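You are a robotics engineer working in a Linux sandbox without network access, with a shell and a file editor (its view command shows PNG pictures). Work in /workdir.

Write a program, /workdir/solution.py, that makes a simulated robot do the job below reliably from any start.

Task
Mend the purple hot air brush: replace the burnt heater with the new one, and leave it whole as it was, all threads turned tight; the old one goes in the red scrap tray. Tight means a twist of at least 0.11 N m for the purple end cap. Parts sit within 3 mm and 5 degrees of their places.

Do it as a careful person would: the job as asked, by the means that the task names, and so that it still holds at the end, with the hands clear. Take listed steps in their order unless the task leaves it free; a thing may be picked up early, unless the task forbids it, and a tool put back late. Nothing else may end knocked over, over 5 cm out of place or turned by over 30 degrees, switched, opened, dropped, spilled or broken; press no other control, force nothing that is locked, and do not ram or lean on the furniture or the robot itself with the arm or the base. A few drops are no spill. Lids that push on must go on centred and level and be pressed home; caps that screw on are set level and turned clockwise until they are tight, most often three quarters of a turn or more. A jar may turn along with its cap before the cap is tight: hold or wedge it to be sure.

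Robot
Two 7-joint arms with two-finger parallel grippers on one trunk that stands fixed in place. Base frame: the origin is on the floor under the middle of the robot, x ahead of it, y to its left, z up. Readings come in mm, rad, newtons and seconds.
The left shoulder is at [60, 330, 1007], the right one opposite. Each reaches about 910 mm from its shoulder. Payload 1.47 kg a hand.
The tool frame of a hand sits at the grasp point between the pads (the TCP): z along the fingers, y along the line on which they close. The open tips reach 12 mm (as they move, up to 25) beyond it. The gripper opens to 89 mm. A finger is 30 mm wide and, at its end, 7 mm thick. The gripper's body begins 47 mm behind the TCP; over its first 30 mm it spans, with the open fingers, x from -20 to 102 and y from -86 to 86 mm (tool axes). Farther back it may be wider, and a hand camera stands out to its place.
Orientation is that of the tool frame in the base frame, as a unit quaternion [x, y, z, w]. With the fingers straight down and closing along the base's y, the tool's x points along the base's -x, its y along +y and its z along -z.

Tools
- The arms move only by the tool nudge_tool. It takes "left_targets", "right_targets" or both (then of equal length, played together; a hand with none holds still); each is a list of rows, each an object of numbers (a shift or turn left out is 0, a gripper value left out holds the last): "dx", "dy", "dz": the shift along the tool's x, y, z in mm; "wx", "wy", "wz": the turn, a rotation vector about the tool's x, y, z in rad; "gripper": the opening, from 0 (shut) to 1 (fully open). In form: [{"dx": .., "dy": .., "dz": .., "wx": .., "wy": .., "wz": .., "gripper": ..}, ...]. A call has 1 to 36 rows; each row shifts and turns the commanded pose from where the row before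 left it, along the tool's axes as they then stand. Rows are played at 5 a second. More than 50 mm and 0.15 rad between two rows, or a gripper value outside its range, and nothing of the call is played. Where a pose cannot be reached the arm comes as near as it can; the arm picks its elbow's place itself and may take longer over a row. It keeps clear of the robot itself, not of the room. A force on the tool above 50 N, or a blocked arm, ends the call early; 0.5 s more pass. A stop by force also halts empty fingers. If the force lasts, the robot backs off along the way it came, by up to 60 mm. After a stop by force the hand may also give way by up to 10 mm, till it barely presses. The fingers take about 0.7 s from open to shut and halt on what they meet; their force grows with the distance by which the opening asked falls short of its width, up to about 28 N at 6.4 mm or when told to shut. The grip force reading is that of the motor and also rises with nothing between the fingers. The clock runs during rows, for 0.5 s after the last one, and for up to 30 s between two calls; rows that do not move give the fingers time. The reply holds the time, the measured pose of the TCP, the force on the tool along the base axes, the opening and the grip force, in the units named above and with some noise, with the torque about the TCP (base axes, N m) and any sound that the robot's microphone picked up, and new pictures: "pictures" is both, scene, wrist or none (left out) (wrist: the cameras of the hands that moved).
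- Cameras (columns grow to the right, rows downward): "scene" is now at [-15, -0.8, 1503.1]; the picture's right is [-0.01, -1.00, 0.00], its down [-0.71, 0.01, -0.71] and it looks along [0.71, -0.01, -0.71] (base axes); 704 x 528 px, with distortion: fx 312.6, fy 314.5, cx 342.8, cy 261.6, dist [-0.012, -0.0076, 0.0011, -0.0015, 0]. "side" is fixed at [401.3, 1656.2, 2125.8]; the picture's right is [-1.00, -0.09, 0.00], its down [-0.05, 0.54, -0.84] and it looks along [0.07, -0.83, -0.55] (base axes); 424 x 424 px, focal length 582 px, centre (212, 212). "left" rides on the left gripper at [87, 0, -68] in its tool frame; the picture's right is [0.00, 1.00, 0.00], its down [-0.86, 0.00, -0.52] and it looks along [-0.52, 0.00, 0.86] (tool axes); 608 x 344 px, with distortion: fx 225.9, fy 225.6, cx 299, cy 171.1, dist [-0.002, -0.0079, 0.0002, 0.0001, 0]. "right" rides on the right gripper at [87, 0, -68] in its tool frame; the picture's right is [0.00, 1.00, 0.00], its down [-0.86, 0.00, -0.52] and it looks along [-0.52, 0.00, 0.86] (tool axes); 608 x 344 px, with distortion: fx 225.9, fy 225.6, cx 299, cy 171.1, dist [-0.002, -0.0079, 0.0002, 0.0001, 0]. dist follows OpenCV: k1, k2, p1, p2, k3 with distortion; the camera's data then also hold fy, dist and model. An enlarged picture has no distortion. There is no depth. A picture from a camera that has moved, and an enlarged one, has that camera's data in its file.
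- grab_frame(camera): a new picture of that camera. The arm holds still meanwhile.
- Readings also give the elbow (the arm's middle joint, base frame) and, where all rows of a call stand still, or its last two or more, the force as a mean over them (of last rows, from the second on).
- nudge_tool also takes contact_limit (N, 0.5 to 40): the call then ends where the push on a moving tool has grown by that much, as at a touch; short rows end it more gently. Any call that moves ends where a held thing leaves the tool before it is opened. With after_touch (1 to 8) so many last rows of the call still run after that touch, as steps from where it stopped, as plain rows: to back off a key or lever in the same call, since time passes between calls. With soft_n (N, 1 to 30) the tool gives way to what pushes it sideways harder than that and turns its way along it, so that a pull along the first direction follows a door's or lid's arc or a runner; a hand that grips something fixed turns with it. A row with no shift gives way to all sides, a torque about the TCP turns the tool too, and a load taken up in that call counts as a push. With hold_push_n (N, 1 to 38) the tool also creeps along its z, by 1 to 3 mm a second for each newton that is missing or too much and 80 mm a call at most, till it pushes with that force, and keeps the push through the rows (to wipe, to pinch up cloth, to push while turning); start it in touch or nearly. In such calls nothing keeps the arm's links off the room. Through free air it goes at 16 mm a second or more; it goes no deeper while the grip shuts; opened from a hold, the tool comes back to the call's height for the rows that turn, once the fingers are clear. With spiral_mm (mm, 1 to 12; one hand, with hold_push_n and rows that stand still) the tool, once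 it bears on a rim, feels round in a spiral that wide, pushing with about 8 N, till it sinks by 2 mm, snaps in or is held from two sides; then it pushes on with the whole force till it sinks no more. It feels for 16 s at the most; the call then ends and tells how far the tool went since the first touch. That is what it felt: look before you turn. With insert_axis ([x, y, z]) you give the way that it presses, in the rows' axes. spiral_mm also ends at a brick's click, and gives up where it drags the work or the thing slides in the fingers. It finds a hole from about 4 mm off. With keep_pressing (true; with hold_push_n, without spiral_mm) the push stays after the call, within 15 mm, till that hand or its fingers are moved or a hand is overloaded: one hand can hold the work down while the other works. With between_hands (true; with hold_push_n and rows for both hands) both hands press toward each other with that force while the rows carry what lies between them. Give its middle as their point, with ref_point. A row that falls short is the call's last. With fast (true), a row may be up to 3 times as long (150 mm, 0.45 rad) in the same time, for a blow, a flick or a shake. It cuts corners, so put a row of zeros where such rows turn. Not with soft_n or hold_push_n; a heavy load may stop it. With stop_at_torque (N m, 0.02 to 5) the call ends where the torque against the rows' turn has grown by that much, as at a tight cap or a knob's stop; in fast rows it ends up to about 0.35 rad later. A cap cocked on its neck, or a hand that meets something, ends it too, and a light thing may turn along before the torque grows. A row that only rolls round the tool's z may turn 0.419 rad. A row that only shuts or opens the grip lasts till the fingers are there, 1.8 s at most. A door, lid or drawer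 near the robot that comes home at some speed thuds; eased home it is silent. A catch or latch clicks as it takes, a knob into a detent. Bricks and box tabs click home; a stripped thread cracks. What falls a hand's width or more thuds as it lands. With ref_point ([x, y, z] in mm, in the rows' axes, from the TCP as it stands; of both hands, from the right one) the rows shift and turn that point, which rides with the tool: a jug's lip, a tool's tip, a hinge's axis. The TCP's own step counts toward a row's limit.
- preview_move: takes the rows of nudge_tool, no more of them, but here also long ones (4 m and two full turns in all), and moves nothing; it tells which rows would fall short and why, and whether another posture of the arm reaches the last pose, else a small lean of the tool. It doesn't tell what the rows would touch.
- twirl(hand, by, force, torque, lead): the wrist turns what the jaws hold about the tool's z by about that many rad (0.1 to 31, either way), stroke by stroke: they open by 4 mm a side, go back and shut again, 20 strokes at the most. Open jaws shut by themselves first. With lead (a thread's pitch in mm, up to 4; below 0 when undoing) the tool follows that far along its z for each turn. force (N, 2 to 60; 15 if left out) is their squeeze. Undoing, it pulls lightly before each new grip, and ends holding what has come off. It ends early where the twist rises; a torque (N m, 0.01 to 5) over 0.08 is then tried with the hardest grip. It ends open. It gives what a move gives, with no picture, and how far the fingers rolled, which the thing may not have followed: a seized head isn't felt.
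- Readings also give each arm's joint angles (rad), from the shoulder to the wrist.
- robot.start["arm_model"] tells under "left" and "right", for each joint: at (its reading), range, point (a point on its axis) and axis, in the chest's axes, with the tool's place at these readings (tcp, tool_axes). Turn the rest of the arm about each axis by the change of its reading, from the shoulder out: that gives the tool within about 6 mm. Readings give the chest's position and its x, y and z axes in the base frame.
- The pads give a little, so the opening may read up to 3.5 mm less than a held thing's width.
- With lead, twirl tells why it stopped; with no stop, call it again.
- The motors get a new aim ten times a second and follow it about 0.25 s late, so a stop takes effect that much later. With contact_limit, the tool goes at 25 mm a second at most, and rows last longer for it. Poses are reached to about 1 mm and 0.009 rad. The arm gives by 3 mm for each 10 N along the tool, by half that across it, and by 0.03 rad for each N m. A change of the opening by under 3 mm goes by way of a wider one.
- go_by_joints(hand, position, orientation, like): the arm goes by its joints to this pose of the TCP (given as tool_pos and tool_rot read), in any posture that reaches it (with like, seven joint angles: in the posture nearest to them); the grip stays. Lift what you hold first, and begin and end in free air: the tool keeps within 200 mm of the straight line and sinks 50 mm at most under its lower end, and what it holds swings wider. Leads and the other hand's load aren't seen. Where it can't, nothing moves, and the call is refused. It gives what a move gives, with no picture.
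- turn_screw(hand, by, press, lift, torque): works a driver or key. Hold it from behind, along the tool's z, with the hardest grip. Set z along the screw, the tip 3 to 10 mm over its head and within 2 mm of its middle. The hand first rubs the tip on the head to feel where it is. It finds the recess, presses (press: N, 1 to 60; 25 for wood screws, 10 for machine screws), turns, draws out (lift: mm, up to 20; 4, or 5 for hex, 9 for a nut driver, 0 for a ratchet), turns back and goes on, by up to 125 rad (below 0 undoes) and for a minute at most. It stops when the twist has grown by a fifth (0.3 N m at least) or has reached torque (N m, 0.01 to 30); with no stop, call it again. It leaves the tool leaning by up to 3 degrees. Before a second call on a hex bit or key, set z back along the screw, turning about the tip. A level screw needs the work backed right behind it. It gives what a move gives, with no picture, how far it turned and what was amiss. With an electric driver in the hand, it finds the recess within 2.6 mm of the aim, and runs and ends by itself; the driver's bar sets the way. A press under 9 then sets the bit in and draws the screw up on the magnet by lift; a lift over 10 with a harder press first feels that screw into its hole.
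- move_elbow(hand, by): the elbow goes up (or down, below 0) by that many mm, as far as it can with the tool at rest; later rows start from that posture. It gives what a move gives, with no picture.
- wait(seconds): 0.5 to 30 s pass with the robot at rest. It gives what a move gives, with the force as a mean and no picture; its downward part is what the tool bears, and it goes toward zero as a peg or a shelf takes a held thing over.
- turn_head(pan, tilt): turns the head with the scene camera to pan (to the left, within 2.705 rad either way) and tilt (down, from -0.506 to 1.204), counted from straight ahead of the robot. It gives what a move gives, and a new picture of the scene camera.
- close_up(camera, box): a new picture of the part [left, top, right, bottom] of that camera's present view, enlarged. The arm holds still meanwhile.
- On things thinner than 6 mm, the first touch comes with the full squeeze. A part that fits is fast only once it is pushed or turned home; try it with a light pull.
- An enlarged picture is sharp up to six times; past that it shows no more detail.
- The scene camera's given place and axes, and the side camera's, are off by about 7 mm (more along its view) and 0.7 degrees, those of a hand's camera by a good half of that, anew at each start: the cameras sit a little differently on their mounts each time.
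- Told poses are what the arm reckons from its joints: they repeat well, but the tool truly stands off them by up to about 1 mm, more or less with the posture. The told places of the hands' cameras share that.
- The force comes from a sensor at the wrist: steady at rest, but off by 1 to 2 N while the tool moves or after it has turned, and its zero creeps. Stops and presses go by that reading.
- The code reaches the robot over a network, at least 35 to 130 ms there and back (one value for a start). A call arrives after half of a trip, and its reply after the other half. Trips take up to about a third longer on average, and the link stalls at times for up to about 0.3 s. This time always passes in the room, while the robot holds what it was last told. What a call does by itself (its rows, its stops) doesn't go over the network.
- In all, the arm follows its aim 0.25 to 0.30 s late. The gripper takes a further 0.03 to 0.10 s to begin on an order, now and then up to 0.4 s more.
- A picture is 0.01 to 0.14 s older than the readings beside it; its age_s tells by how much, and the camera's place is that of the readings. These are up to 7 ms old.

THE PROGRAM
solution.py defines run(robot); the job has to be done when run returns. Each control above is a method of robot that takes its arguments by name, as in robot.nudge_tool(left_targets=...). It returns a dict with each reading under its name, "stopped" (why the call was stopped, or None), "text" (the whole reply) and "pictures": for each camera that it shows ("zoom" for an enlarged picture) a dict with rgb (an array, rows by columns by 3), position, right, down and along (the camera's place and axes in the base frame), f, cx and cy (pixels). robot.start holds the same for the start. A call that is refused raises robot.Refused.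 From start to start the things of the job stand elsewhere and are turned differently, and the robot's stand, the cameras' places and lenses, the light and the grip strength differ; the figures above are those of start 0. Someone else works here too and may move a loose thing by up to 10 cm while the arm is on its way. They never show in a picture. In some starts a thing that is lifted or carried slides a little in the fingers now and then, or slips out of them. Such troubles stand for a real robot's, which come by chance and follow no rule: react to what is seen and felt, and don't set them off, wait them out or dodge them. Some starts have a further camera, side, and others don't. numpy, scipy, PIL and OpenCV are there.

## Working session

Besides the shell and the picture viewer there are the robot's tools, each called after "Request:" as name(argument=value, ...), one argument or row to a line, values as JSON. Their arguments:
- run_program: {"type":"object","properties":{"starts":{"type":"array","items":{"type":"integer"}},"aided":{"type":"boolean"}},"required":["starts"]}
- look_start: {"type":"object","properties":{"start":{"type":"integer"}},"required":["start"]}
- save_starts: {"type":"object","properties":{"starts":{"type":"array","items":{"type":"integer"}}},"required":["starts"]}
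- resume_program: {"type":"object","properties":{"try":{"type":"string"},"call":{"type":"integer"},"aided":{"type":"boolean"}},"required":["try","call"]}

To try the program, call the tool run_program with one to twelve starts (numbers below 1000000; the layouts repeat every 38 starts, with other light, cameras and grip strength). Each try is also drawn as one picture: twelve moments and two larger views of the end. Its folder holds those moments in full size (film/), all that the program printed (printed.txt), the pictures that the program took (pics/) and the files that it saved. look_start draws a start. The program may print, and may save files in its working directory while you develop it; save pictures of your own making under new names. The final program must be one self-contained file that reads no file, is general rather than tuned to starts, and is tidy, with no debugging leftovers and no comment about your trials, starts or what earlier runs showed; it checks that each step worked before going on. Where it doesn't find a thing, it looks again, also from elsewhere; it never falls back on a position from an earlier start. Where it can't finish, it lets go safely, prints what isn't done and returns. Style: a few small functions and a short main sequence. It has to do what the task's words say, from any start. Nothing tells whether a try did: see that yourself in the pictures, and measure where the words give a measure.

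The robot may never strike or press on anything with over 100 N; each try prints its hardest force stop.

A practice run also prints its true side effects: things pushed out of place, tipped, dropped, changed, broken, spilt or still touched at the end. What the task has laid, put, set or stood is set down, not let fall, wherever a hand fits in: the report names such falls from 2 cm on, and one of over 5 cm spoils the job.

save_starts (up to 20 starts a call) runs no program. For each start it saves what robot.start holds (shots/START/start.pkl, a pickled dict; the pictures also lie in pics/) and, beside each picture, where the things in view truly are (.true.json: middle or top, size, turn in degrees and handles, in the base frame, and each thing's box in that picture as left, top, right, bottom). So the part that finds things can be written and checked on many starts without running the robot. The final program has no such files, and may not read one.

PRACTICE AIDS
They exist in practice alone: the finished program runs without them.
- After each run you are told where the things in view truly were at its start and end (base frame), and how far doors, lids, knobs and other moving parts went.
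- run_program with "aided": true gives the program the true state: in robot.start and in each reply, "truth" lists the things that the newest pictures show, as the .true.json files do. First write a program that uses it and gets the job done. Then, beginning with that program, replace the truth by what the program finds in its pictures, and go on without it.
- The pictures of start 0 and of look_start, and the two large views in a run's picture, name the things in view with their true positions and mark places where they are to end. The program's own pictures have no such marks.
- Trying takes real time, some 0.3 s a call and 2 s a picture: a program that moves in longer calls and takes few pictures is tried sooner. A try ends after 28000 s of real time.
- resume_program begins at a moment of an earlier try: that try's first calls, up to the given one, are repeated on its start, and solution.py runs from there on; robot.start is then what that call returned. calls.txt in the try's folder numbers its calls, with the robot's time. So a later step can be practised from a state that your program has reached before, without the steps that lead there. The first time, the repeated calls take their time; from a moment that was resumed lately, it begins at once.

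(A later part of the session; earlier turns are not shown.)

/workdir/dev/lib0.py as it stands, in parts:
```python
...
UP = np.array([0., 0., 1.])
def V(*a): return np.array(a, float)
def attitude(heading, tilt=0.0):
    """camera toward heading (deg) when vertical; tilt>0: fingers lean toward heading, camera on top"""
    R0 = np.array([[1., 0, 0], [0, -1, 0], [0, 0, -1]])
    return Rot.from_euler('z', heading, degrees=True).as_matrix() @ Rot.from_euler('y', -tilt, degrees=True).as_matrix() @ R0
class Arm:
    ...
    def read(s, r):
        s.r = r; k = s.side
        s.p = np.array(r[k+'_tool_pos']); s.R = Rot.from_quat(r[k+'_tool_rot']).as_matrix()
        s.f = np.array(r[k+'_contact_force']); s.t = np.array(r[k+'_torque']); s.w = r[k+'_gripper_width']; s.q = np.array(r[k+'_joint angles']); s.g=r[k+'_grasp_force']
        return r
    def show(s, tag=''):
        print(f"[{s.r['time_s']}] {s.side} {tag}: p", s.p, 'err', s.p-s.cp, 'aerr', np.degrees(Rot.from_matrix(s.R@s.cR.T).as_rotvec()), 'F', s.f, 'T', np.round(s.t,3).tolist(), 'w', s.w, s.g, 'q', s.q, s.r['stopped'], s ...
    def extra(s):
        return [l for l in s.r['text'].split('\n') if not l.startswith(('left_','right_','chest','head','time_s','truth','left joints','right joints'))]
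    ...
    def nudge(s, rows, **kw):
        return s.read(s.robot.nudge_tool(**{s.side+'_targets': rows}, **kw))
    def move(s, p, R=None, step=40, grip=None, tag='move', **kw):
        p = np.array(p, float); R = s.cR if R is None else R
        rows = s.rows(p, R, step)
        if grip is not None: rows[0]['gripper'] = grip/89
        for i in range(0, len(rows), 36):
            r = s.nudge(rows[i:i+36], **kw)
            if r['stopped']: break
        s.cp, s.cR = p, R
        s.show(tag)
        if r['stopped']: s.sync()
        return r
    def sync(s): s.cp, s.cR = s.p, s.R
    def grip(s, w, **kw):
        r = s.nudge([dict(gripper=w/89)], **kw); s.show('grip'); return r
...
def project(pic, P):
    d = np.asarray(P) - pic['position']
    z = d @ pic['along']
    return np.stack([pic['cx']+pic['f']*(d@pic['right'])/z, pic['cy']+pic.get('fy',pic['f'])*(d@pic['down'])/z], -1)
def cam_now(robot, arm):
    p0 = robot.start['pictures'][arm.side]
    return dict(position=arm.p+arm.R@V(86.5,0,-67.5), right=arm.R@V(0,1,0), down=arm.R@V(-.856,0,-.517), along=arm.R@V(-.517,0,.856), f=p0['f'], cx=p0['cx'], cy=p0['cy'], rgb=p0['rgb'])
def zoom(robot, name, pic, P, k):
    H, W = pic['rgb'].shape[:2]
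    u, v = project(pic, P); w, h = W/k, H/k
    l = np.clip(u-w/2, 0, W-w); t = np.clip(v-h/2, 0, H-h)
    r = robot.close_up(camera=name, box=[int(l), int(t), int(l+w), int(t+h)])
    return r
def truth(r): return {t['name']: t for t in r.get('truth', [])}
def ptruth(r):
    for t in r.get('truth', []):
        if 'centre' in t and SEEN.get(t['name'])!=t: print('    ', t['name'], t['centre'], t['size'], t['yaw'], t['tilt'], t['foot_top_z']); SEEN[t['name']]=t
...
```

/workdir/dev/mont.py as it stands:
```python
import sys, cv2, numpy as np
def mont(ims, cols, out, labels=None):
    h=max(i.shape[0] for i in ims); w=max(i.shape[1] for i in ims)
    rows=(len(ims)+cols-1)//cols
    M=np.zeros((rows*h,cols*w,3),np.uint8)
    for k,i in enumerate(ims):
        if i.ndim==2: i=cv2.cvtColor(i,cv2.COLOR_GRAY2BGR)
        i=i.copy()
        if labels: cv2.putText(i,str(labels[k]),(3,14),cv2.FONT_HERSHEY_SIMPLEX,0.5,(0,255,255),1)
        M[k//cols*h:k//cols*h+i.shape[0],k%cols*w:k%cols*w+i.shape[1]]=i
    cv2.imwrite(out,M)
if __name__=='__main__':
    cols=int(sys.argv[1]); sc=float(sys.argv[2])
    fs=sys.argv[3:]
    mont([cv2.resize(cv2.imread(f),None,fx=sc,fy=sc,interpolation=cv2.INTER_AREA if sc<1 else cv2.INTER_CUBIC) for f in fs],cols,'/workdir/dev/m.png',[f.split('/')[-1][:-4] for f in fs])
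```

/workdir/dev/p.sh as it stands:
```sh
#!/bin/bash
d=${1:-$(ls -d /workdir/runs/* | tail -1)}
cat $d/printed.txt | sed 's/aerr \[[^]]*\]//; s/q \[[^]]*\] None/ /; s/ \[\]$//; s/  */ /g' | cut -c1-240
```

```bash
cd /workdir; tail -3 runs/009_start0/calls.txt; cat > dev/e2.py <<'EOF'
def run(robot):
    L, Rr = Arm(robot,'left'), Arm(robot,'right')
    b = V(570,90,0)
    robot.start['pictures']={'right':robot.grab_frame(camera='right')['pictures']['right']}
    def look(z,k=2):
        r = zoom(robot,'right',cam_now(robot,Rr),b+V(0,0,z),k); ptruth(r)
    A=attitude(-30,0)
    L.move(b+V(0,0,1040)); 
    L.nudge([dict(wz=np.radians(170)/8)]*8); L.sync(); L.move(b+V(0,0,1030),A)
    look(985,4)
    L.move(b+V(-20,200,1030)); L.move(b+V(-20,200,800)); L.move(b+V(-20,200,780),contact_limit=4,step=3); L.grip(50); ptruth(L.r)
    L.move(b+V(-20,200,1030)); 
    A=attitude(-30,45)
    L.move(b+V(-30,20,1030),A); L.move(b+V(-3,2,975)); L.grip(0); look(960,2)
    for dz in (2,2,3,5): L.move(L.cp+V(0,0,dz)); ptruth(L.r)
    L.move(L.cp+V(0,0,110),step=15); look(940,1.3); look(970,4); look(885,4)
EOF
cat dev/lib0.py dev/e2.py > solution.py
```

```text
46 74.8 s nudge_tool
47 76.0 s nudge_tool
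48 76.1 s close_up
```

Request:
resume_program(
  try="009_start0",
  call=48,
  aided=true,
)

```text
start 0: the program ran to its end; ended at 100 s after 22 calls; force stops 0; side effects: hb barrel is still touched; picture: runs/010_start0/film.png
truly, at the start (base frame, mm): bristle barrel middle [570.0, 90.0, 924.0], turned -90.0 degrees; new heater middle [644.0, 48.0, 800.0], turned 112.0 degrees; purple end cap middle [570.0, 90.0, 987.0], turned -90.0 degrees; scrap top [675.0, -130.0, 766.0], turned -90.0 degrees
truly, at the end (base frame, mm): mica sleeve middle [570.0, 90.0, 920.0], turned -90.0 degrees; air diffuser middle [570.0, 90.0, 965.0], turned -90.0 degrees; bristle barrel middle [570.0, 90.0, 1050.0], turned -90.0 degrees; new heater middle [644.0, 48.0, 800.0], turned 112.0 degrees; purple end cap middle [550.0, 291.0, 774.0], turned 145.0 degrees; burnt heater middle [570.0, 90.0, 916.0], turned -90.0 degrees; scrap top [675.0, -130.0, 766.0], turned -90.0 degrees; purple brush handle middle [569.0, 90.0, 876.0], turned -90.0 degrees; brush repair board middle [620.0, 90.0, 777.0], turned -90.0 degrees; red scrap tray middle [675.0, -130.0, 777.0], turned -90.0 degrees
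.0 0 [762.0, 787.0]
     wooden linen sorter [625.0, 585.0, 766.0] [320.0, 350.0, 32.0] -90.0 0 [750.0, 782.0]
[88.8] left move: p [ 550.   290.  1029.9] err [ 0.   0.  -0.1] aerr [0. 0. 0.] F [ 0.2 -0.2 -0.6] T [0.01, 0.04, 0.01] w 50.0 0.1 q [ 0.72  0.05 -0.65  1.81  0.03  1.29 -0.47] None []
[90.9] left move: p [ 539.8  110.1 1030.1] err [-0.2  0.1  0.1] aerr [-0.25  0.12 -0.23] F [ 0.4 -0.1  0.1] T [0.02, 0.06, 0.0] w 50.0 0.1 q [ 0.86 -0.26 -0.44  2.47 -0.05  0.12 -0.09] None []
[92.3] left move: p [566.4  92.3 975.6] err [-0.6  0.3  0.6] aerr [-0.35  0.15 -0.28] F [ 0.2 -0.1  0.3] T [0.03, 0.05, 0.03] w 50.0 0.1 q [ 1.47 -0.03 -0.94  2.39  0.68 -0.02 -0.69] None []
[93.9] left grip: p [566.7  92.1 975.5] err [-0.3  0.1  0.5] aerr [-0.21  0.26 -0.22] F [-0.3 -0.2  0.8] T [0.04, 0.04, 0.03] w 47.2 28.3 q [ 1.46 -0.03 -0.94  2.39  0.67 -0.02 -0.68] None []
[94.7] left move: p [566.9  92.2 977.3] err [-0.1  0.2  0.3] aerr [-0.21  0.26 -0.22] F [ 0.2 -0.2 -0.7] T [0.02, 0.05, 0.02] w 47.2 27.7 q [ 1.44 -0.04 -0.92  2.4   0.61 -0.02 -0.63] None []
     bristle barrel [570.0, 90.0, 930.0] [47.0, 47.0, 100.0] -90.0 0 [880.0, 980.0]
[95.6] left move: p [566.9  92.2 979.2] err [-0.1  0.2  0.2] aerr [-0.26  0.28 -0.12] F [ 0.2 -0.2 -0.8] T [0.02, 0.03, 0.01] w 47.2 27.7 q [ 1.4  -0.04 -0.89  2.4   0.55 -0.02 -0.58] None []
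     bristle barrel [570.0, 90.0, 931.0] [47.0, 47.0, 100.0] -90.0 0 [881.0, 981.0]
[96.4] left move: p [567.   91.7 982.3] err [ 0.  -0.3  0.3] aerr [-0.11  0.24 -0.18] F [ 0.3 -0.2 -0.8] T [0.03, 0.04, 0.01] w 47.2 27.6 q [ 1.35 -0.05 -0.85  2.4   0.47 -0.01 -0.51] None []
     bristle barrel [570.0, 90.0, 934.0] [47.0, 47.0, 100.0] -90.0 0 [884.0, 985.0]
[97.2] left move: p [567.   91.9 987.7] err [ 0.  -0.1  0.7] aerr [-0.25  0.12 -0.23] F [ 0.2 -0.3 -0.8] T [0.03, 0.04, 0.02] w 47.2 28.0 q [ 1.28 -0.07 -0.79  2.41  0.36 -0.   -0.42] None []
     bristle barrel [570.0, 89.0, 940.0] [47.0, 47.0, 100.0] -90.0 0 [890.0, 990.0]
[99.4] left move: p [ 566.9   92.5 1097.6] err [-0.1  0.5  0.6] aerr [-0.25  0.12 -0.23] F [ 0.3 -0.4 -0.7] T [0.05, 0.06, 0.03] w 47.2 27.7 q [ 0.95 -0.24 -0.5   2.24 -0.08  0.32 -0.04] None []
     mica sleeve [570.0, 90.0, 920.0] [24.0, 24.0, 76.0] -90.0 0 [882.0, 958.0]
     air diffuser [570.0, 90.0, 965.0] [27.0, 25.0, 15.0] -90.0 0 [958.0, 973.0]
     bristle barrel [570.0, 90.0, 1050.0] [47.0, 47.0, 100.0] -90.0 0 [1000.0, 1100.0]
     burnt heater [570.0, 90.0, 916.0] [27.0, 26.0, 76.0] -90.0 0 [878.0, 954.0]
```

```bash
cd /workdir; dev/p.sh | head -28; python3 dev/mont.py 2 1 $(ls -d runs/* | tail -1)/pics/*zoom.png
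```

```text
[77.0] left move: p [ 569.9 89.6 1039.8] err [-0.1 -0.4 -0.2] F [-0.3 0. 0.2] T [-0.03, -0.04, -0.01] w 34.0 28.3 
[80.3] left move: p [ 569.5 89.4 1030.8] err [-0.5 -0.6 0.8] F [-0.7 0.7 0.5] T [-0.13, -0.1, 0.0] w 34.0 28.4 
 bristle barrel [570.0, 90.0, 928.0] [47.0, 47.0, 100.0] -90.0 0 [877.0, 978.0]
 new heater [644.0, 48.0, 800.0] [27.0, 26.0, 76.0] 112.0 0 [762.0, 838.0]
 purple end cap [569.0, 89.0, 1017.0] [34.0, 34.0, 25.0] 145.0 0 [1004.0, 1029.0]
 purple brush handle [569.0, 90.0, 876.0] [43.0, 45.0, 220.0] -90.0 0 [766.0, 986.0]
 brush repair board [620.0, 90.0, 777.0] [600.0, 280.0, 54.0] -90.0 0 [750.0, 804.0]
 red scrap tray [675.0, -130.0, 777.0] [120.0, 120.0, 30.0] -90.0 0 [762.0, 792.0]
[82.2] left move: p [ 550.5 290.1 1029.5] err [ 0.5 0.1 -0.5] F [-0.7 0.5 0.1] T [-0.11, -0.1, 0.01] w 34.0 27.8 
[84.0] left move: p [550.8 290.6 800.1] err [0.8 0.6 0.1] F [-1. 0.4 -0.2] T [-0.1, -0.15, 0.0] w 34.0 27.7 
[85.8] left move: p [550.8 290.4 788.8] err [0.8 0.4 8.8] F [-0.1 0.1 0.5] T [0.03, 0.01, 0.0] w 34.0 27.8 q [ 0.65 0.42 -0.58 2.14 0.36 0.68 -0.7 ] stopped in row 6 (left hand): the force on the tool changed by as much as was asked; the co
[86.8] left grip: p [550.6 289.7 788.7] err [-0.2 -0.7 -0.1] F [-0.2 0. -0.2] T [0.0, -0.03, 0.0] w 50.0 0.1 
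 bristle barrel [570.0, 90.0, 928.0] [47.0, 47.0, 100.0] -90.0 0 [878.0, 978.0]
 purple end cap [550.0, 291.0, 774.0] [34.0, 34.0, 25.0] 145.0 0 [762.0, 787.0]
 wooden linen sorter [625.0, 585.0, 766.0] [320.0, 350.0, 32.0] -90.0 0 [750.0, 782.0]
[88.8] left move: p [ 550. 290. 1029.9] err [ 0. 0. -0.1] F [ 0.2 -0.2 -0.6] T [0.01, 0.04, 0.01] w 50.0 0.1 
[90.9] left move: p [ 539.8 110.1 1030.1] err [-0.2 0.1 0.1] F [ 0.4 -0.1 0.1] T [0.02, 0.06, 0.0] w 50.0 0.1 
[92.3] left move: p [566.4 92.3 975.6] err [-0.6 0.3 0.6] F [ 0.2 -0.1 0.3] T [0.03, 0.05, 0.03] w 50.0 0.1 
[93.9] left grip: p [566.7 92.1 975.5] err [-0.3 0.1 0.5] F [-0.3 -0.2 0.8] T [0.04, 0.04, 0.03] w 47.2 28.3 
[94.7] left move: p [566.9 92.2 977.3] err [-0.1 0.2 0.3] F [ 0.2 -0.2 -0.7] T [0.02, 0.05, 0.02] w 47.2 27.7 
 bristle barrel [570.0, 90.0, 930.0] [47.0, 47.0, 100.0] -90.0 0 [880.0, 980.0]
[95.6] left move: p [566.9 92.2 979.2] err [-0.1 0.2 0.2] F [ 0.2 -0.2 -0.8] T [0.02, 0.03, 0.01] w 47.2 27.7 
 bristle barrel [570.0, 90.0, 931.0] [47.0, 47.0, 100.0] -90.0 0 [881.0, 981.0]
[96.4] left move: p [567. 91.7 982.3] err [ 0. -0.3 0.3] F [ 0.3 -0.2 -0.8] T [0.03, 0.04, 0.01] w 47.2 27.6 
 bristle barrel [570.0, 90.0, 934.0] [47.0, 47.0, 100.0] -90.0 0 [884.0, 985.0]
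[97.2] left move: p [567. 91.9 987.7] err [ 0. -0.1 0.7] F [ 0.2 -0.3 -0.8] T [0.03, 0.04, 0.02] w 47.2 28.0 
 bristle barrel [570.0, 89.0, 940.0] [47.0, 47.0, 100.0] -90.0 0 [890.0, 990.0]
[99.4] left move: p [ 566.9 92.5 1097.6] err [-0.1 0.5 0.6] F [ 0.3 -0.4 -0.7] T [0.05, 0.06, 0.03] w 47.2 27.7 
```

View /workdir/dev/m.png

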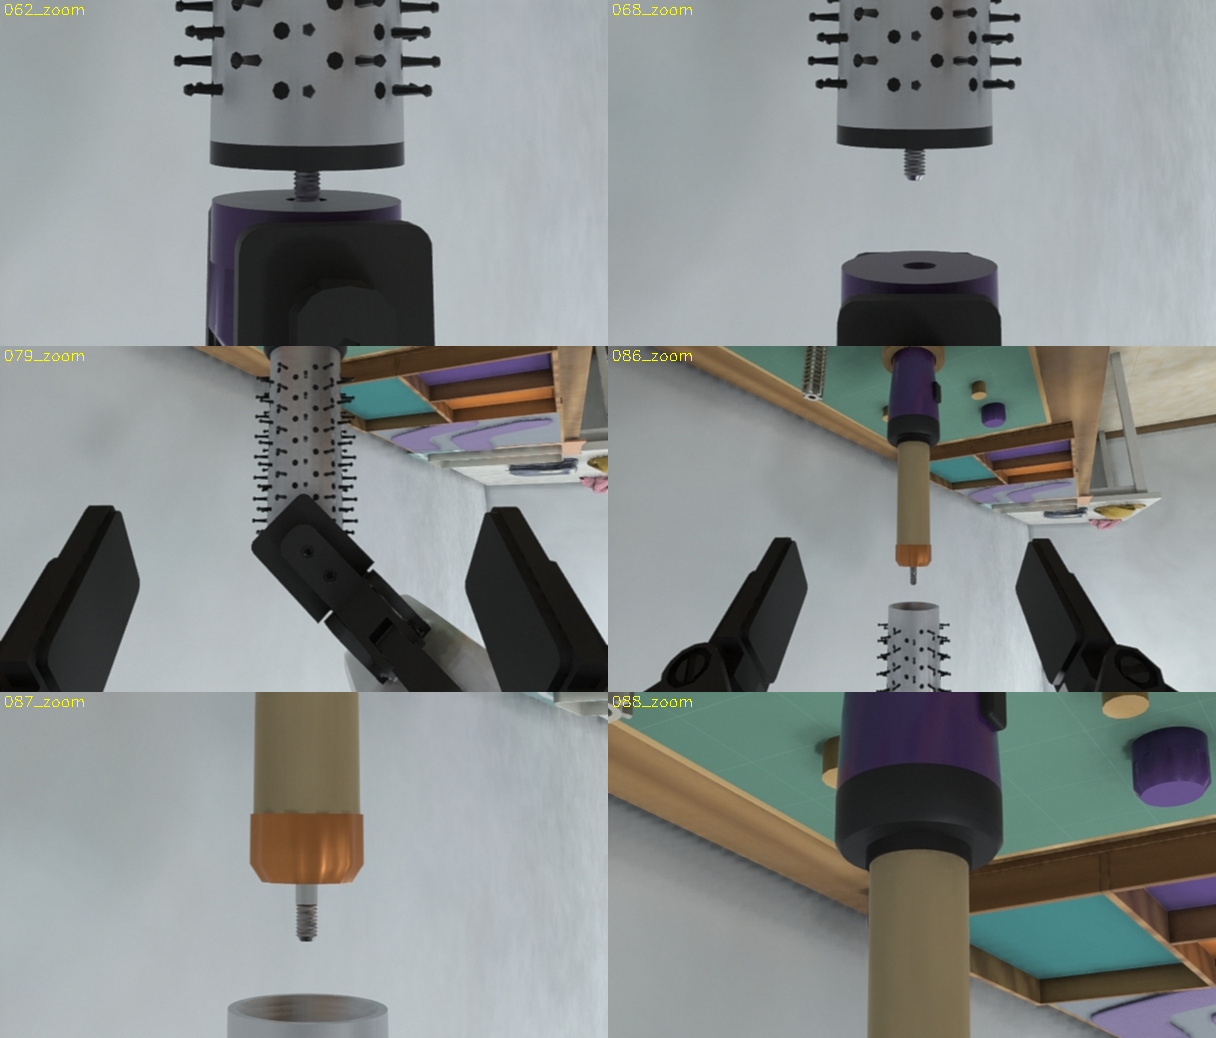

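```bash
cd /workdir; cat > dev/e3.py <<'EOF'
def run(robot):
    L = Arm(robot,'left')
    rng=np.random.default_rng(int(abs(L.p[0])*10))
    sh=L.show; L.show=lambda t='':None
    L.move(V(480,200,1120), attitude(-90,0)); L.move(V(560,150,1100), attitude(-25,20))
    def e(): return str(np.round(L.p-goal,1))+' %.2f'%np.degrees(Rot.from_matrix(L.R@A.T).magnitude())
    A=attitude(-25,20)
    for k in range(6):
        goal=V(590,120,1090)+rng.uniform(-30,30,3)
        L.sync(); L.move(goal,A); out=[e()]
        L.nudge([{}]); out.append(e())
        for j in range(3):
            L.sync()
            if k%2: L.move(goal,A)
            else:
                rows=L.rows(goal+V(0,0,6),A); L.cp=goal+V(0,0,6); L.cR=A; rows+=L.rows(goal,A)+[{}]; L.nudge(rows)
            out.append(e())
        print('direct' if k%2 else 'bounce',' | '.join(out))
EOF
cat dev/lib0.py dev/e3.py > solution.py
```

```text
(no output)
```

Request:
run_program(
  starts=[0,1,2,3],
  aided=true,
)

```text
start 0: the program ran to its end; ended at 35 s after 32 calls; force stops 0; side effects: none; picture: runs/011_start0/film.png
truly, at the start (base frame, mm): bristle barrel middle [570.0, 90.0, 924.0], turned -90.0 degrees; new heater middle [644.0, 48.0, 800.0], turned 112.0 degrees; purple end cap middle [570.0, 90.0, 987.0], turned -90.0 degrees; scrap top [675.0, -130.0, 766.0], turned -90.0 degrees
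truly, at the end (base frame, mm): bristle barrel middle [570.0, 90.0, 924.0], turned -90.0 degrees; new heater middle [644.0, 48.0, 800.0], turned 112.0 degrees; purple end cap middle [570.0, 90.0, 987.0], turned -90.0 degrees; scrap top [675.0, -130.0, 766.0], turned -90.0 degrees; purple brush handle middle [569.0, 90.0, 872.0], turned -90.0 degrees; brush repair board middle [620.0, 90.0, 777.0], turned -90.0 degrees; red scrap tray middle [675.0, -130.0, 777.0], turned -90.0 degrees
bounce [-0.9 -0.3  0.1] 0.07 | [-0.9  0.2  0.1] 0.07 | [0.6 0.2 0.3] 0.07 | [-0.7  0.1  0.1] 0.18 | [ 0.4 -0.1 -0. ] 0.43
direct [ 0.7 -0.  -0.1] 0.07 | [0.7 0.2 0.1] 0.07 | [-0.5 -0.   0.2] 0.07 | [-0.4  0.1  0.3] 0.07 | [ 0.6 -0.  -0.6] 0.16
bounce [-0.2 -0.1  0.1] 0.18 | [-0.6 -0.6  0.3] 0.41 | [-0.1  0.3  0.3] 0.09 | [-0.  -0.   0.2] 0.09 | [-0.  -0.3 -0.3] 0.43
direct [-0.5  0.2  0.9] 0.18 | [0.4 0.4 0.2] 0.07 | [0.4 0.4 0.3] 0.07 | [-0.5 -0.9  0.7] 0.07 | [ 0.3 -0.1 -1.1] 0.07
bounce [-0.5  0.5 -0.6] 0.41 | [-0.4  0.4 -0.3] 0.41 | [-0.2  0.1 -0.3] 0.09 | [-0.2  0.1  0.5] 0.09 | [-0.2  0.1  0.1] 0.09
direct [-0.1 -1.  -0.6] 0.13 | [-0.1 -0.7 -0.4] 0.13 | [ 0.3  0.4 -0.2] 0.08 | [0.1 0.6 0.7] 0.13 | [ 0.3 -0.8 -0.4] 0.59

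start 1: the program ran to its end; ended at 35 s after 32 calls; force stops 0; side effects: none; picture: runs/011_start1/film.png
truly, at the start (base frame, mm): bristle barrel middle [620.0, 140.0, 924.0], turned -90.0 degrees; new heater middle [557.0, 11.0, 800.0], turned 168.0 degrees; purple end cap middle [620.0, 140.0, 987.0], turned -90.0 degrees; scrap top [725.0, -80.0, 766.0], turned -90.0 degrees
truly, at the end (base frame, mm): bristle barrel middle [620.0, 140.0, 924.0], turned -90.0 degrees; new heater middle [557.0, 11.0, 800.0], turned 168.0 degrees; purple end cap middle [620.0, 140.0, 987.0], turned -90.0 degrees; scrap top [725.0, -80.0, 766.0], turned -90.0 degrees; purple brush handle middle [619.0, 140.0, 872.0], turned -90.0 degrees; brush repair board middle [670.0, 140.0, 777.0], turned -90.0 degrees; red scrap tray middle [725.0, -80.0, 777.0], turned -90.0 degrees
bounce [0.3 0.2 0.1] 0.35 | [-0.1  0.3 -0.4] 0.28 | [-0.2 -0.6 -0.2] 0.28 | [-0.3  0.   0. ] 0.41 | [-0.2  0.   0.2] 0.28
direct [-0.1  0.3  0.6] 0.19 | [-0.2  0.5 -0. ] 0.30 | [ 1.  -0.6  0.2] 0.36 | [-0.   0.4 -0.3] 0.42 | [-0.2  0.2 -0.4] 0.34
bounce [0.3 0.3 0.9] 0.31 | [-0.1 -0.1  0.5] 0.22 | [ 0.   0.2 -0. ] 0.51 | [-0.2 -0.1 -0.5] 0.55 | [0.1 0.1 0.7] 0.32
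direct [-0.1 -0.1  0.1] 0.41 | [-0.4 -0.2 -0.3] 0.41 | [-0.3 -0.3  0.5] 0.32 | [ 0.9 -0.2 -0.7] 0.43 | [-0.4  0.9  0.5] 0.58
bounce [ 0.2 -0.7 -0.3] 0.38 | [ 0.5 -0.6 -0.3] 0.38 | [-0.6  0.8  0.1] 0.62 | [ 0.3 -0.3  0.1] 0.34 | [-0.  -0.1 -0.2] 0.34
direct [ 0.  -0.2 -0.9] 0.31 | [ 0.  -0.   0.5] 0.33 | [-0.2 -0.4 -0.8] 0.37 | [0.1 0.2 0.3] 0.47 | [0.  0.1 0.4] 0.48

start 2: the program ran to its end; ended at 38 s after 32 calls; force stops 0; side effects: none; picture: runs/011_start2/film.png
truly, at the start (base frame, mm): bristle barrel middle [620.0, 90.0, 924.0], turned -90.0 degrees; new heater middle [570.0, 8.0, 800.0], turned -144.0 degrees; purple end cap middle [620.0, 90.0, 987.0], turned -90.0 degrees; scrap top [671.0, -98.0, 766.0], turned -7.0 degrees
truly, at the end (base frame, mm): bristle barrel middle [620.0, 90.0, 924.0], turned -90.0 degrees; new heater middle [570.0, 8.0, 800.0], turned -144.0 degrees; purple end cap middle [620.0, 90.0, 987.0], turned -90.0 degrees; scrap top [671.0, -98.0, 766.0], turned -7.0 degrees; purple brush handle middle [619.0, 90.0, 872.0], turned -90.0 degrees; brush repair board middle [670.0, 90.0, 777.0], turned -90.0 degrees; red scrap tray middle [671.0, -98.0, 777.0], turned -7.0 degrees
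bounce [-0.6 -0.6  1.6] 0.13 | [ 0.3 -0.4  0.5] 0.13 | [-0.3  0.4  0.8] 0.08 | [ 0.8  0.  -0.6] 0.13 | [-0.7 -0.1  0.1] 0.38
direct [ 0.   0.  -0.3] 0.23 | [ 0.2  0.  -0.4] 0.13 | [0.  0.  0.6] 0.13 | [-0.1 -0.3 -0.5] 0.14 | [ 0.  -0.1  0.4] 0.14
bounce [ 0.   1.  -0.5] 0.27 | [-0.4  0.9 -0.5] 0.27 | [ 0.3 -0.4  1.2] 0.23 | [ 0.1 -0.1 -0.5] 0.27 | [0.  0.2 0.4] 0.23
direct [-1.1  0.1 -0.6] 0.47 | [-0.9 -0.  -0.9] 0.31 | [0.4 0.2 0.3] 0.21 | [0.4 0.5 0. ] 0.31 | [-0.2 -1.1 -0.1] 0.47
bounce [-0.5  0.9  0.4] 0.21 | [-0.5  0.8  0.4] 0.31 | [-0.3 -0.1 -0.3] 0.28 | [-0.2 -0.2  0.2] 0.28 | [ 0.1  0.7 -0.1] 0.50
direct [ 0.3 -0.   0.1] 0.43 | [-0.  -0.1  0.2] 0.49 | [-0.  -0.3  0.3] 0.33 | [ 0.3 -0.2 -0.9] 0.43 | [0.2 0.7 0.6] 0.62

start 3: the program ran to its end; ended at 37 s after 32 calls; force stops 0; side effects: none; picture: runs/011_start3/film.png
truly, at the start (base frame, mm): bristle barrel middle [620.0, 40.0, 924.0], turned -90.0 degrees; new heater middle [604.0, -32.0, 800.0], turned -106.0 degrees; purple end cap middle [620.0, 40.0, 987.0], turned -90.0 degrees; scrap top [725.0, -180.0, 766.0], turned -90.0 degrees
truly, at the end (base frame, mm): bristle barrel middle [620.0, 40.0, 924.0], turned -90.0 degrees; new heater middle [604.0, -32.0, 800.0], turned -106.0 degrees; purple end cap middle [620.0, 40.0, 987.0], turned -90.0 degrees; scrap top [725.0, -180.0, 766.0], turned -90.0 degrees; purple brush handle middle [619.0, 40.0, 872.0], turned -90.0 degrees; brush repair board middle [670.0, 40.0, 777.0], turned -90.0 degrees
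bounce [-0.8  0.9  0.2] 0.36 | [-1.   0.  -0.1] 0.36 | [0.2 0.2 0.2] 0.23 | [-0.1 -0.3 -0.1] 0.23 | [-0.1 -0.5  0.2] 0.32
direct [-0.8  0.4 -1.3] 0.47 | [-0.5  0.2 -0.9] 0.42 | [1.  0.2 0.5] 0.55 | [-0.7  0.1 -0.4] 0.36 | [ 0.5 -0.3  0.1] 0.44
bounce [0.  0.7 0.4] 0.29 | [-0.2  0.7  0. ] 0.29 | [ 0.4 -0.4 -0.3] 0.36 | [-0.5  0.7  0.2] 0.56 | [-0.5 -0.7 -0.2] 0.36
direct [0.5 0.8 0. ] 0.36 | [0.2 0.5 0.3] 0.32 | [-0.  -0.5  0.3] 0.34 | [-0.  -0.3 -0.7] 0.32 | [0.3 0.  0.3] 0.45
bounce [-0.2  1.2 -0. ] 0.27 | [-0.1  1.  -0.2] 0.17 | [ 0.2 -0.7  0.3] 0.17 | [-0.3 -0.4 -0. ] 0.36 | [0.1 0.3 0.4] 0.13
direct [0.  0.3 0.2] 0.37 | [-0.3 -0.2 -0.1] 0.27 | [-0.1  0.8 -0.1] 0.32 | [ 0.3 -0.4 -0.2] 0.47 | [-0.6 -0.2 -0.2] 0.28
```

```bash
cd /workdir; ls -ld --time-style=full-iso runs/* | tail -4
```

```text
drwxr-xr-x 4 agent agent 4096 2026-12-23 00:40:23.379670422 +0000 runs/011_start0
drwxr-xr-x 4 agent agent 4096 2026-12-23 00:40:23.239670417 +0000 runs/011_start1
drwxr-xr-x 4 agent agent 4096 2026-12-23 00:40:25.359670506 +0000 runs/011_start2
drwxr-xr-x 4 agent agent 4096 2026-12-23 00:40:25.191670499 +0000 runs/011_start3
```

```bash
cd /workdir; cat > dev/e3.py <<'EOF'
def run(robot):
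    L, Rr = Arm(robot,'left'), Arm(robot,'right')
    Rr.move(V(450,-200,1180), attitude(-110,-59))
    c=Rr.p+Rr.R@V(86.5,0,-67.5); d=V(np.cos(np.radians(70)),np.sin(np.radians(70)),0)
    P=c+d*500; P[2]=c[2]-90
    L.move(V(480,250,1120), attitude(-110,0),grip=36); L.move(P, attitude(-110,0))
    def snap(n):
        p=zoom(robot,'right',cam_now(robot,Rr),L.p+V(0,0,110),2.4)['pictures']['zoom']
        im=cv2.resize(p['rgb'][:,:,::-1],None,fx=2,fy=2); s=np.cross(d,UP)
        for a in range(-120,121,20):
            for z in range(-40,260,20):
                u,v=project(p,L.p+s*a+UP*z)*2; cv2.circle(im,(int(u),int(v)),2 if a and z%100 else 3,(0,0,255) if a and z%100 else (255,0,0),-1)
        cv2.imwrite(n,im[::-1,::-1][:,280:940])
    snap('g1.png'); L.move(P,attitude(-20,0)); snap('g2.png')
EOF
cat dev/lib0.py dev/e3.py > solution.py
```

```text
(no output)
```

Request:
run_program(
  starts=[0],
  aided=true,
)

```text
start 0: the program ran to its end; ended at 10 s after 6 calls; force stops 0; side effects: none; picture: runs/012_start0/film.png
truly, at the start (base frame, mm): bristle barrel middle [570.0, 90.0, 924.0], turned -90.0 degrees; new heater middle [644.0, 48.0, 800.0], turned 112.0 degrees; purple end cap middle [570.0, 90.0, 987.0], turned -90.0 degrees; scrap top [675.0, -130.0, 766.0], turned -90.0 degrees
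truly, at the end (base frame, mm): bristle barrel middle [570.0, 90.0, 924.0], turned -90.0 degrees; new heater middle [644.0, 48.0, 800.0], turned 112.0 degrees; purple end cap middle [570.0, 90.0, 987.0], turned -90.0 degrees; scrap top [675.0, -130.0, 766.0], turned -90.0 degrees; purple brush handle middle [569.0, 90.0, 872.0], turned -90.0 degrees; brush repair board middle [620.0, 90.0, 777.0], turned -90.0 degrees; red scrap tray middle [675.0, -130.0, 777.0], turned -90.0 degrees
[3.0] right move: p [ 448.1 -197.6 1179.9] err [-1.9  2.4 -0.1] aerr [-0.67  1.39 -1.77] F [-0.1  0.3 -0.4] T [0.01, -0.02, -0.01] w 88.8 0.0 q [ 2.31 -2.02 -0.43  2.22 -1.32  1.72 -3.06] None []
[5.5] left move: p [ 480.9  250.2 1120. ] err [0.9 0.2 0. ] aerr [0.22 0.29 0.05] F [-0.4  0.3  0.1] T [-0.07, -0.06, 0.0] w 35.7 0.1 q [ 0.87 -0.19 -0.6   1.76 -0.11  1.54 -1.64] None []
[6.9] left move: p [ 580.9  177.  1052.1] err [ 0.71  0.3  -0.45] aerr [0.25 0.04 0.05] F [-0.3  0.6  0.4] T [-0.09, -0.04, 0.0] w 35.9 0.2 q [ 0.8   0.27 -0.61  1.51  0.15  1.41 -1.74] None []
[10.0] left move: p [ 580.5  176.9 1052.1] err [ 0.31  0.2  -0.45] aerr [-0.09  0.13 -0.04] F [-0.7  1.1  0.8] T [-0.17, -0.1, 0.01] w 35.7 0.0 q [ 1.    0.32 -0.87  1.51  0.24  1.43 -0.23] None []
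```

```bash
cd /workdir; python3 dev/mont.py 2 1 $(find runs/012* -name 'g?.png' | sort)
```

```text
(no output)
```

View /workdir/dev/m.png

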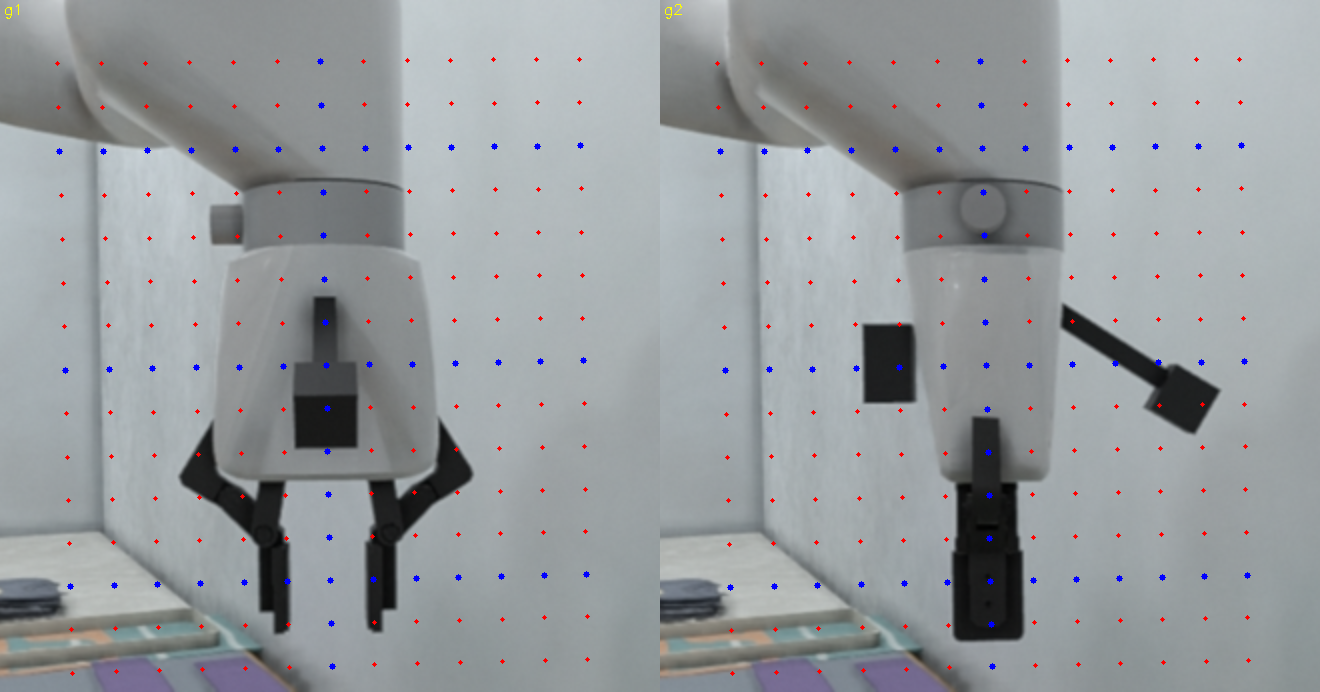

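```bash
cd /workdir; python3 - <<'EOF'
s=open('dev/lib0.py').read()
s=s.replace("""        if r['stopped']: s.sync()
""","""        if r['stopped'] or np.linalg.norm(s.p-s.cp)>2.5: s.sync()
        else:
            s.cp = s.cp+0.3*(s.p-s.cp); s.cR = Rot.from_rotvec(0.3*Rot.from_matrix(s.R@s.cR.T).as_rotvec()).as_matrix()@s.cR
""")
s=s.replace("s.r['stopped'], s.extra())","(s.r['stopped'] or 'None')[:150], s.extra()); ptruth(s.r)")
open('dev/lib0.py','w').write(s)
EOF
cat > dev/e4.py <<'EOF'
def run(robot):
    T = truth(robot.start)
    L, Rr = Arm(robot,'left'), Arm(robot,'right')
    sc = robot.start['pictures']['scene']
    b = np.array(T['purple end cap']['centre']); b[2]=0
    log=[]
    def look(arm,P,k,tag):
        r = zoom(robot,arm.side,cam_now(robot,arm),P,k) if arm else zoom(robot,'scene',sc,P,k)
        print('PIC',tag); ptruth(r)
        log.append((tag,r)); pickle.dump(log,open('log.pkl','wb'))
        return truth(r)
    def held(arm,w):
        if abs(arm.w-w)>5:
            print('LOST'); robot.wait(seconds=3); look(None,b+V(30,0,780),2,'lost'); look(arm,arm.p,1,'lost'); raise SystemExit
    try: job(robot,L,Rr,b,look,held)
    except SystemExit: pass

def job(robot,L,Rr,b,look,held):
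    Z=lambda z:V(0,0,z)
    look(None,b+V(30,0,800),2.2,'scene')
    L.move(b+V(-80,60,1100), attitude(-110,0), grip=50)
    for h in (-130,-40,50):
        L.move(b+Z(1040),attitude(h,0)); look(L,b+Z(990),4,'cal')
    L.move(b+V(-40,30,1040),attitude(-30,35)); look(L,b+Z(990),4,'cal'); T=look(L,b+Z(990),1,'over')
    L.move(b+Z(1040),attitude(-100,0)); L.move(b+Z(1040),attitude(-160,0))
    z=1003
    for k in range(6):
        L.move(b+Z(z),attitude(-160,0)); L.grip(0)
        L.nudge([dict(wz=-np.pi/8, dz=-0.1)]*12+[{}]*2); L.sync(); L.show('turn'); z+=1.2
        if k>=2:
            p=L.p; L.nudge([dict(dz=-1)]*3+[{},{}]); L.show('pull'); L.sync()
            if L.f[2]>-2.5: break
        L.grip(46); L.nudge([dict(wz=np.pi/8)]*12); L.sync()
    A0=attitude(-30,0); A=attitude(-30,20)
    L.move(L.p+Z(14)); L.move(L.cp,A0); held(L,34); look(L,b+Z(990),3,'capheld')
    park={'purple end cap':V(-50,250,0),'bristle barrel':V(100,250,0),'air diffuser':V(-50,180,0),'mica sleeve':V(45,175,0)}
    def setdown(arm,P,h,w,AA):
        arm.move(V(P[0],P[1],arm.cp[2]),AA); held(arm,w)
        arm.move(V(P[0],P[1],762+h+14),AA); held(arm,w); look(arm,arm.p-Z(h/2),2.5,'held')
        arm.move(arm.cp-Z(20),contact_limit=3,step=1.5); arm.grip(w+14); arm.move(arm.cp+Z(50),AA); look(arm,arm.p-Z(70),3,'parked')
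        arm.move(V(P[0],P[1],1040),AA)
    setdown(L,b+park['purple end cap'],28,34,A0)
    W={'purple end cap':34,'bristle barrel':47,'air diffuser':25,'mica sleeve':24,'burnt heater':18,'new heater':18}
    H={'purple end cap':28,'bristle barrel':95,'air diffuser':31,'mica sleeve':76,'burnt heater':74,'new heater':74}
    T=look(L,b+Z(900),1,'over')
    for n,z0 in (('bristle barrel',874),('air diffuser',954),('mica sleeve',878),('burnt heater',874)):
        arm,AA=(L,A) if n!='burnt heater' else (Rr,attitude(40,45))
        if arm is Rr: L.move(V(400,350,1100),A0); Rr.move(V(450,-130,1100),attitude(90,20))
        arm.move(b+Z(1030),AA,grip=W[n]+16); T=look(arm,b+Z(960),3,'above '+n); T.update(look(None,b+Z(900),6,'scene'))
        rise=T['purple brush handle']['foot_top_z'][0]-762
        arm.move(b+Z(z0+rise+H[n]),AA); arm.grip(0); look(arm,arm.p-Z(H[n]/2),2.5,'gripped '+n)
        arm.move(b+Z(982+rise+10+H[n]),AA,step=15); held(arm,W[n]); look(arm,arm.p-Z(H[n]*.7),2.5,'lifted '+n)
        setdown(arm,b+park[n] if n in park else np.array(T['scrap']['top']),H[n]+(4 if arm is Rr else 0),W[n],AA)
    Rr.move(V(400,-300,1100),attitude(40,10))
    for n,z0 in (('new heater',874),('mica sleeve',878),('air diffuser',954),('bristle barrel',874),('purple end cap',974)):
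        AA=AG=A0 if n=='purple end cap' else A
        if n=='new heater':
            L.move(b+Z(1040),A); T=look(L,b+Z(980),5,'rod'); T.update(look(L,b+Z(900),1,'over'))
            P=np.array(T[n]['centre']); P[2]=0; d=P-b
            best=None
            for hd in range(-140,90,10):
              for tl in (0,10,20,30):
                R=attitude(hd,tl); q=(b+np.outer(np.arange(880,990,10),UP)-P-Z(836))@R
                gap=np.linalg.norm(np.maximum(0,np.abs(q-V(22,0,-150))-V(84,62,110)),axis=1).min()
                def reach(p,R):
                    w=p-247*R[:,2]-V(60,330,1007); a=w@R[:,2]; return np.hypot(a,np.linalg.norm(w-a*R[:,2])-76)
                s=min(gap,20)-abs(tl-20)*.1-abs(hd+30)*.01-max(0,reach(P+Z(900),R)-635)-max(0,reach(b+Z(1075),attitude(-30,tl))-640)
                if best is None or s>best[0]: best=(s,hd,tl,gap)
            print('PLAN',best); AG=attitude(*best[1:3]); AA=attitude(-30,best[2])
            if best[3]<3: return
        else: P=b+park[n]
        L.move(P+Z(1030),AG,grip=W[n]+16); L.move(P+Z(762+H[n]+50),AG)
        T=look(L,P+Z(762+H[n]/2),3,'before '+n); Q=np.array(T[n]['centre']); Q[2]=0
        if np.linalg.norm(Q-P)>6: print('MOVED',n,Q-P); L.move(Q+Z(762+H[n]+50),AG)
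        P=Q
        L.move(P+Z(762+H[n]),AG); L.grip(0); look(L,L.p-Z(H[n]/2),2.5,'gripped '+n)
        L.move(P+Z(1000),AG); held(L,W[n]); L.move(b+(P-b)*min(1,80/np.linalg.norm(P-b))+Z(996+H[n]+4),AG); L.move(b+Z(996+H[n]+4),AA); held(L,W[n])
        T=look(L,L.p-Z(H[n]*.7),2.5,'over rod '+n); t=T[n]
        off=np.array(t['centre'])-L.p; h=L.p[2]-t['foot_top_z'][0]; off[2]=0
        L.move(b-off+Z(982+rise+2+h),AA)
        seat=z0+rise+h
        if n=='purple end cap': break
        for k in range(4):
            L.move(V(L.cp[0],L.cp[1],seat-4),AA,contact_limit=4,step=2); held(L,W[n])
            if L.p[2]<seat+2: break
            L.move(L.cp+Z(2))
            L.nudge([{}]*3,hold_push_n=8,spiral_mm=4,insert_axis=list(map(float,-L.R[2]))); L.show('spiral'); L.sync()
        L.grip(W[n]+14); L.move(b+Z(1030),AA); look(L,b+Z(960),3,'seated '+n)
    L.move(L.cp+Z(3),attitude(60,0)); L.move(b+Z(982+rise+2+h),attitude(110,0))
    L.nudge([{}]*3,hold_push_n=6,spiral_mm=3); L.show('spiral'); L.sync()
    for k in range(7):
        r=L.nudge([dict(wz=np.pi/12)]*18,hold_push_n=4,stop_at_torque=0.17); L.sync(); L.show('screw')
        if r['stopped']: break
        L.grip(46); L.nudge([dict(wz=-np.pi/8)]*12); L.sync(); L.move(V(b[0],b[1],L.p[2]),attitude(110,0)); L.grip(0)
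    L.nudge([{}]*3); L.show('rest')
    L.grip(50); L.sync(); L.move(b+Z(1050)); L.move(V(400,300,1100),A0); look(None,b+Z(900),5,'end')
EOF
cat dev/lib0.py dev/e4.py > solution.py
```

```text
(no output)
```

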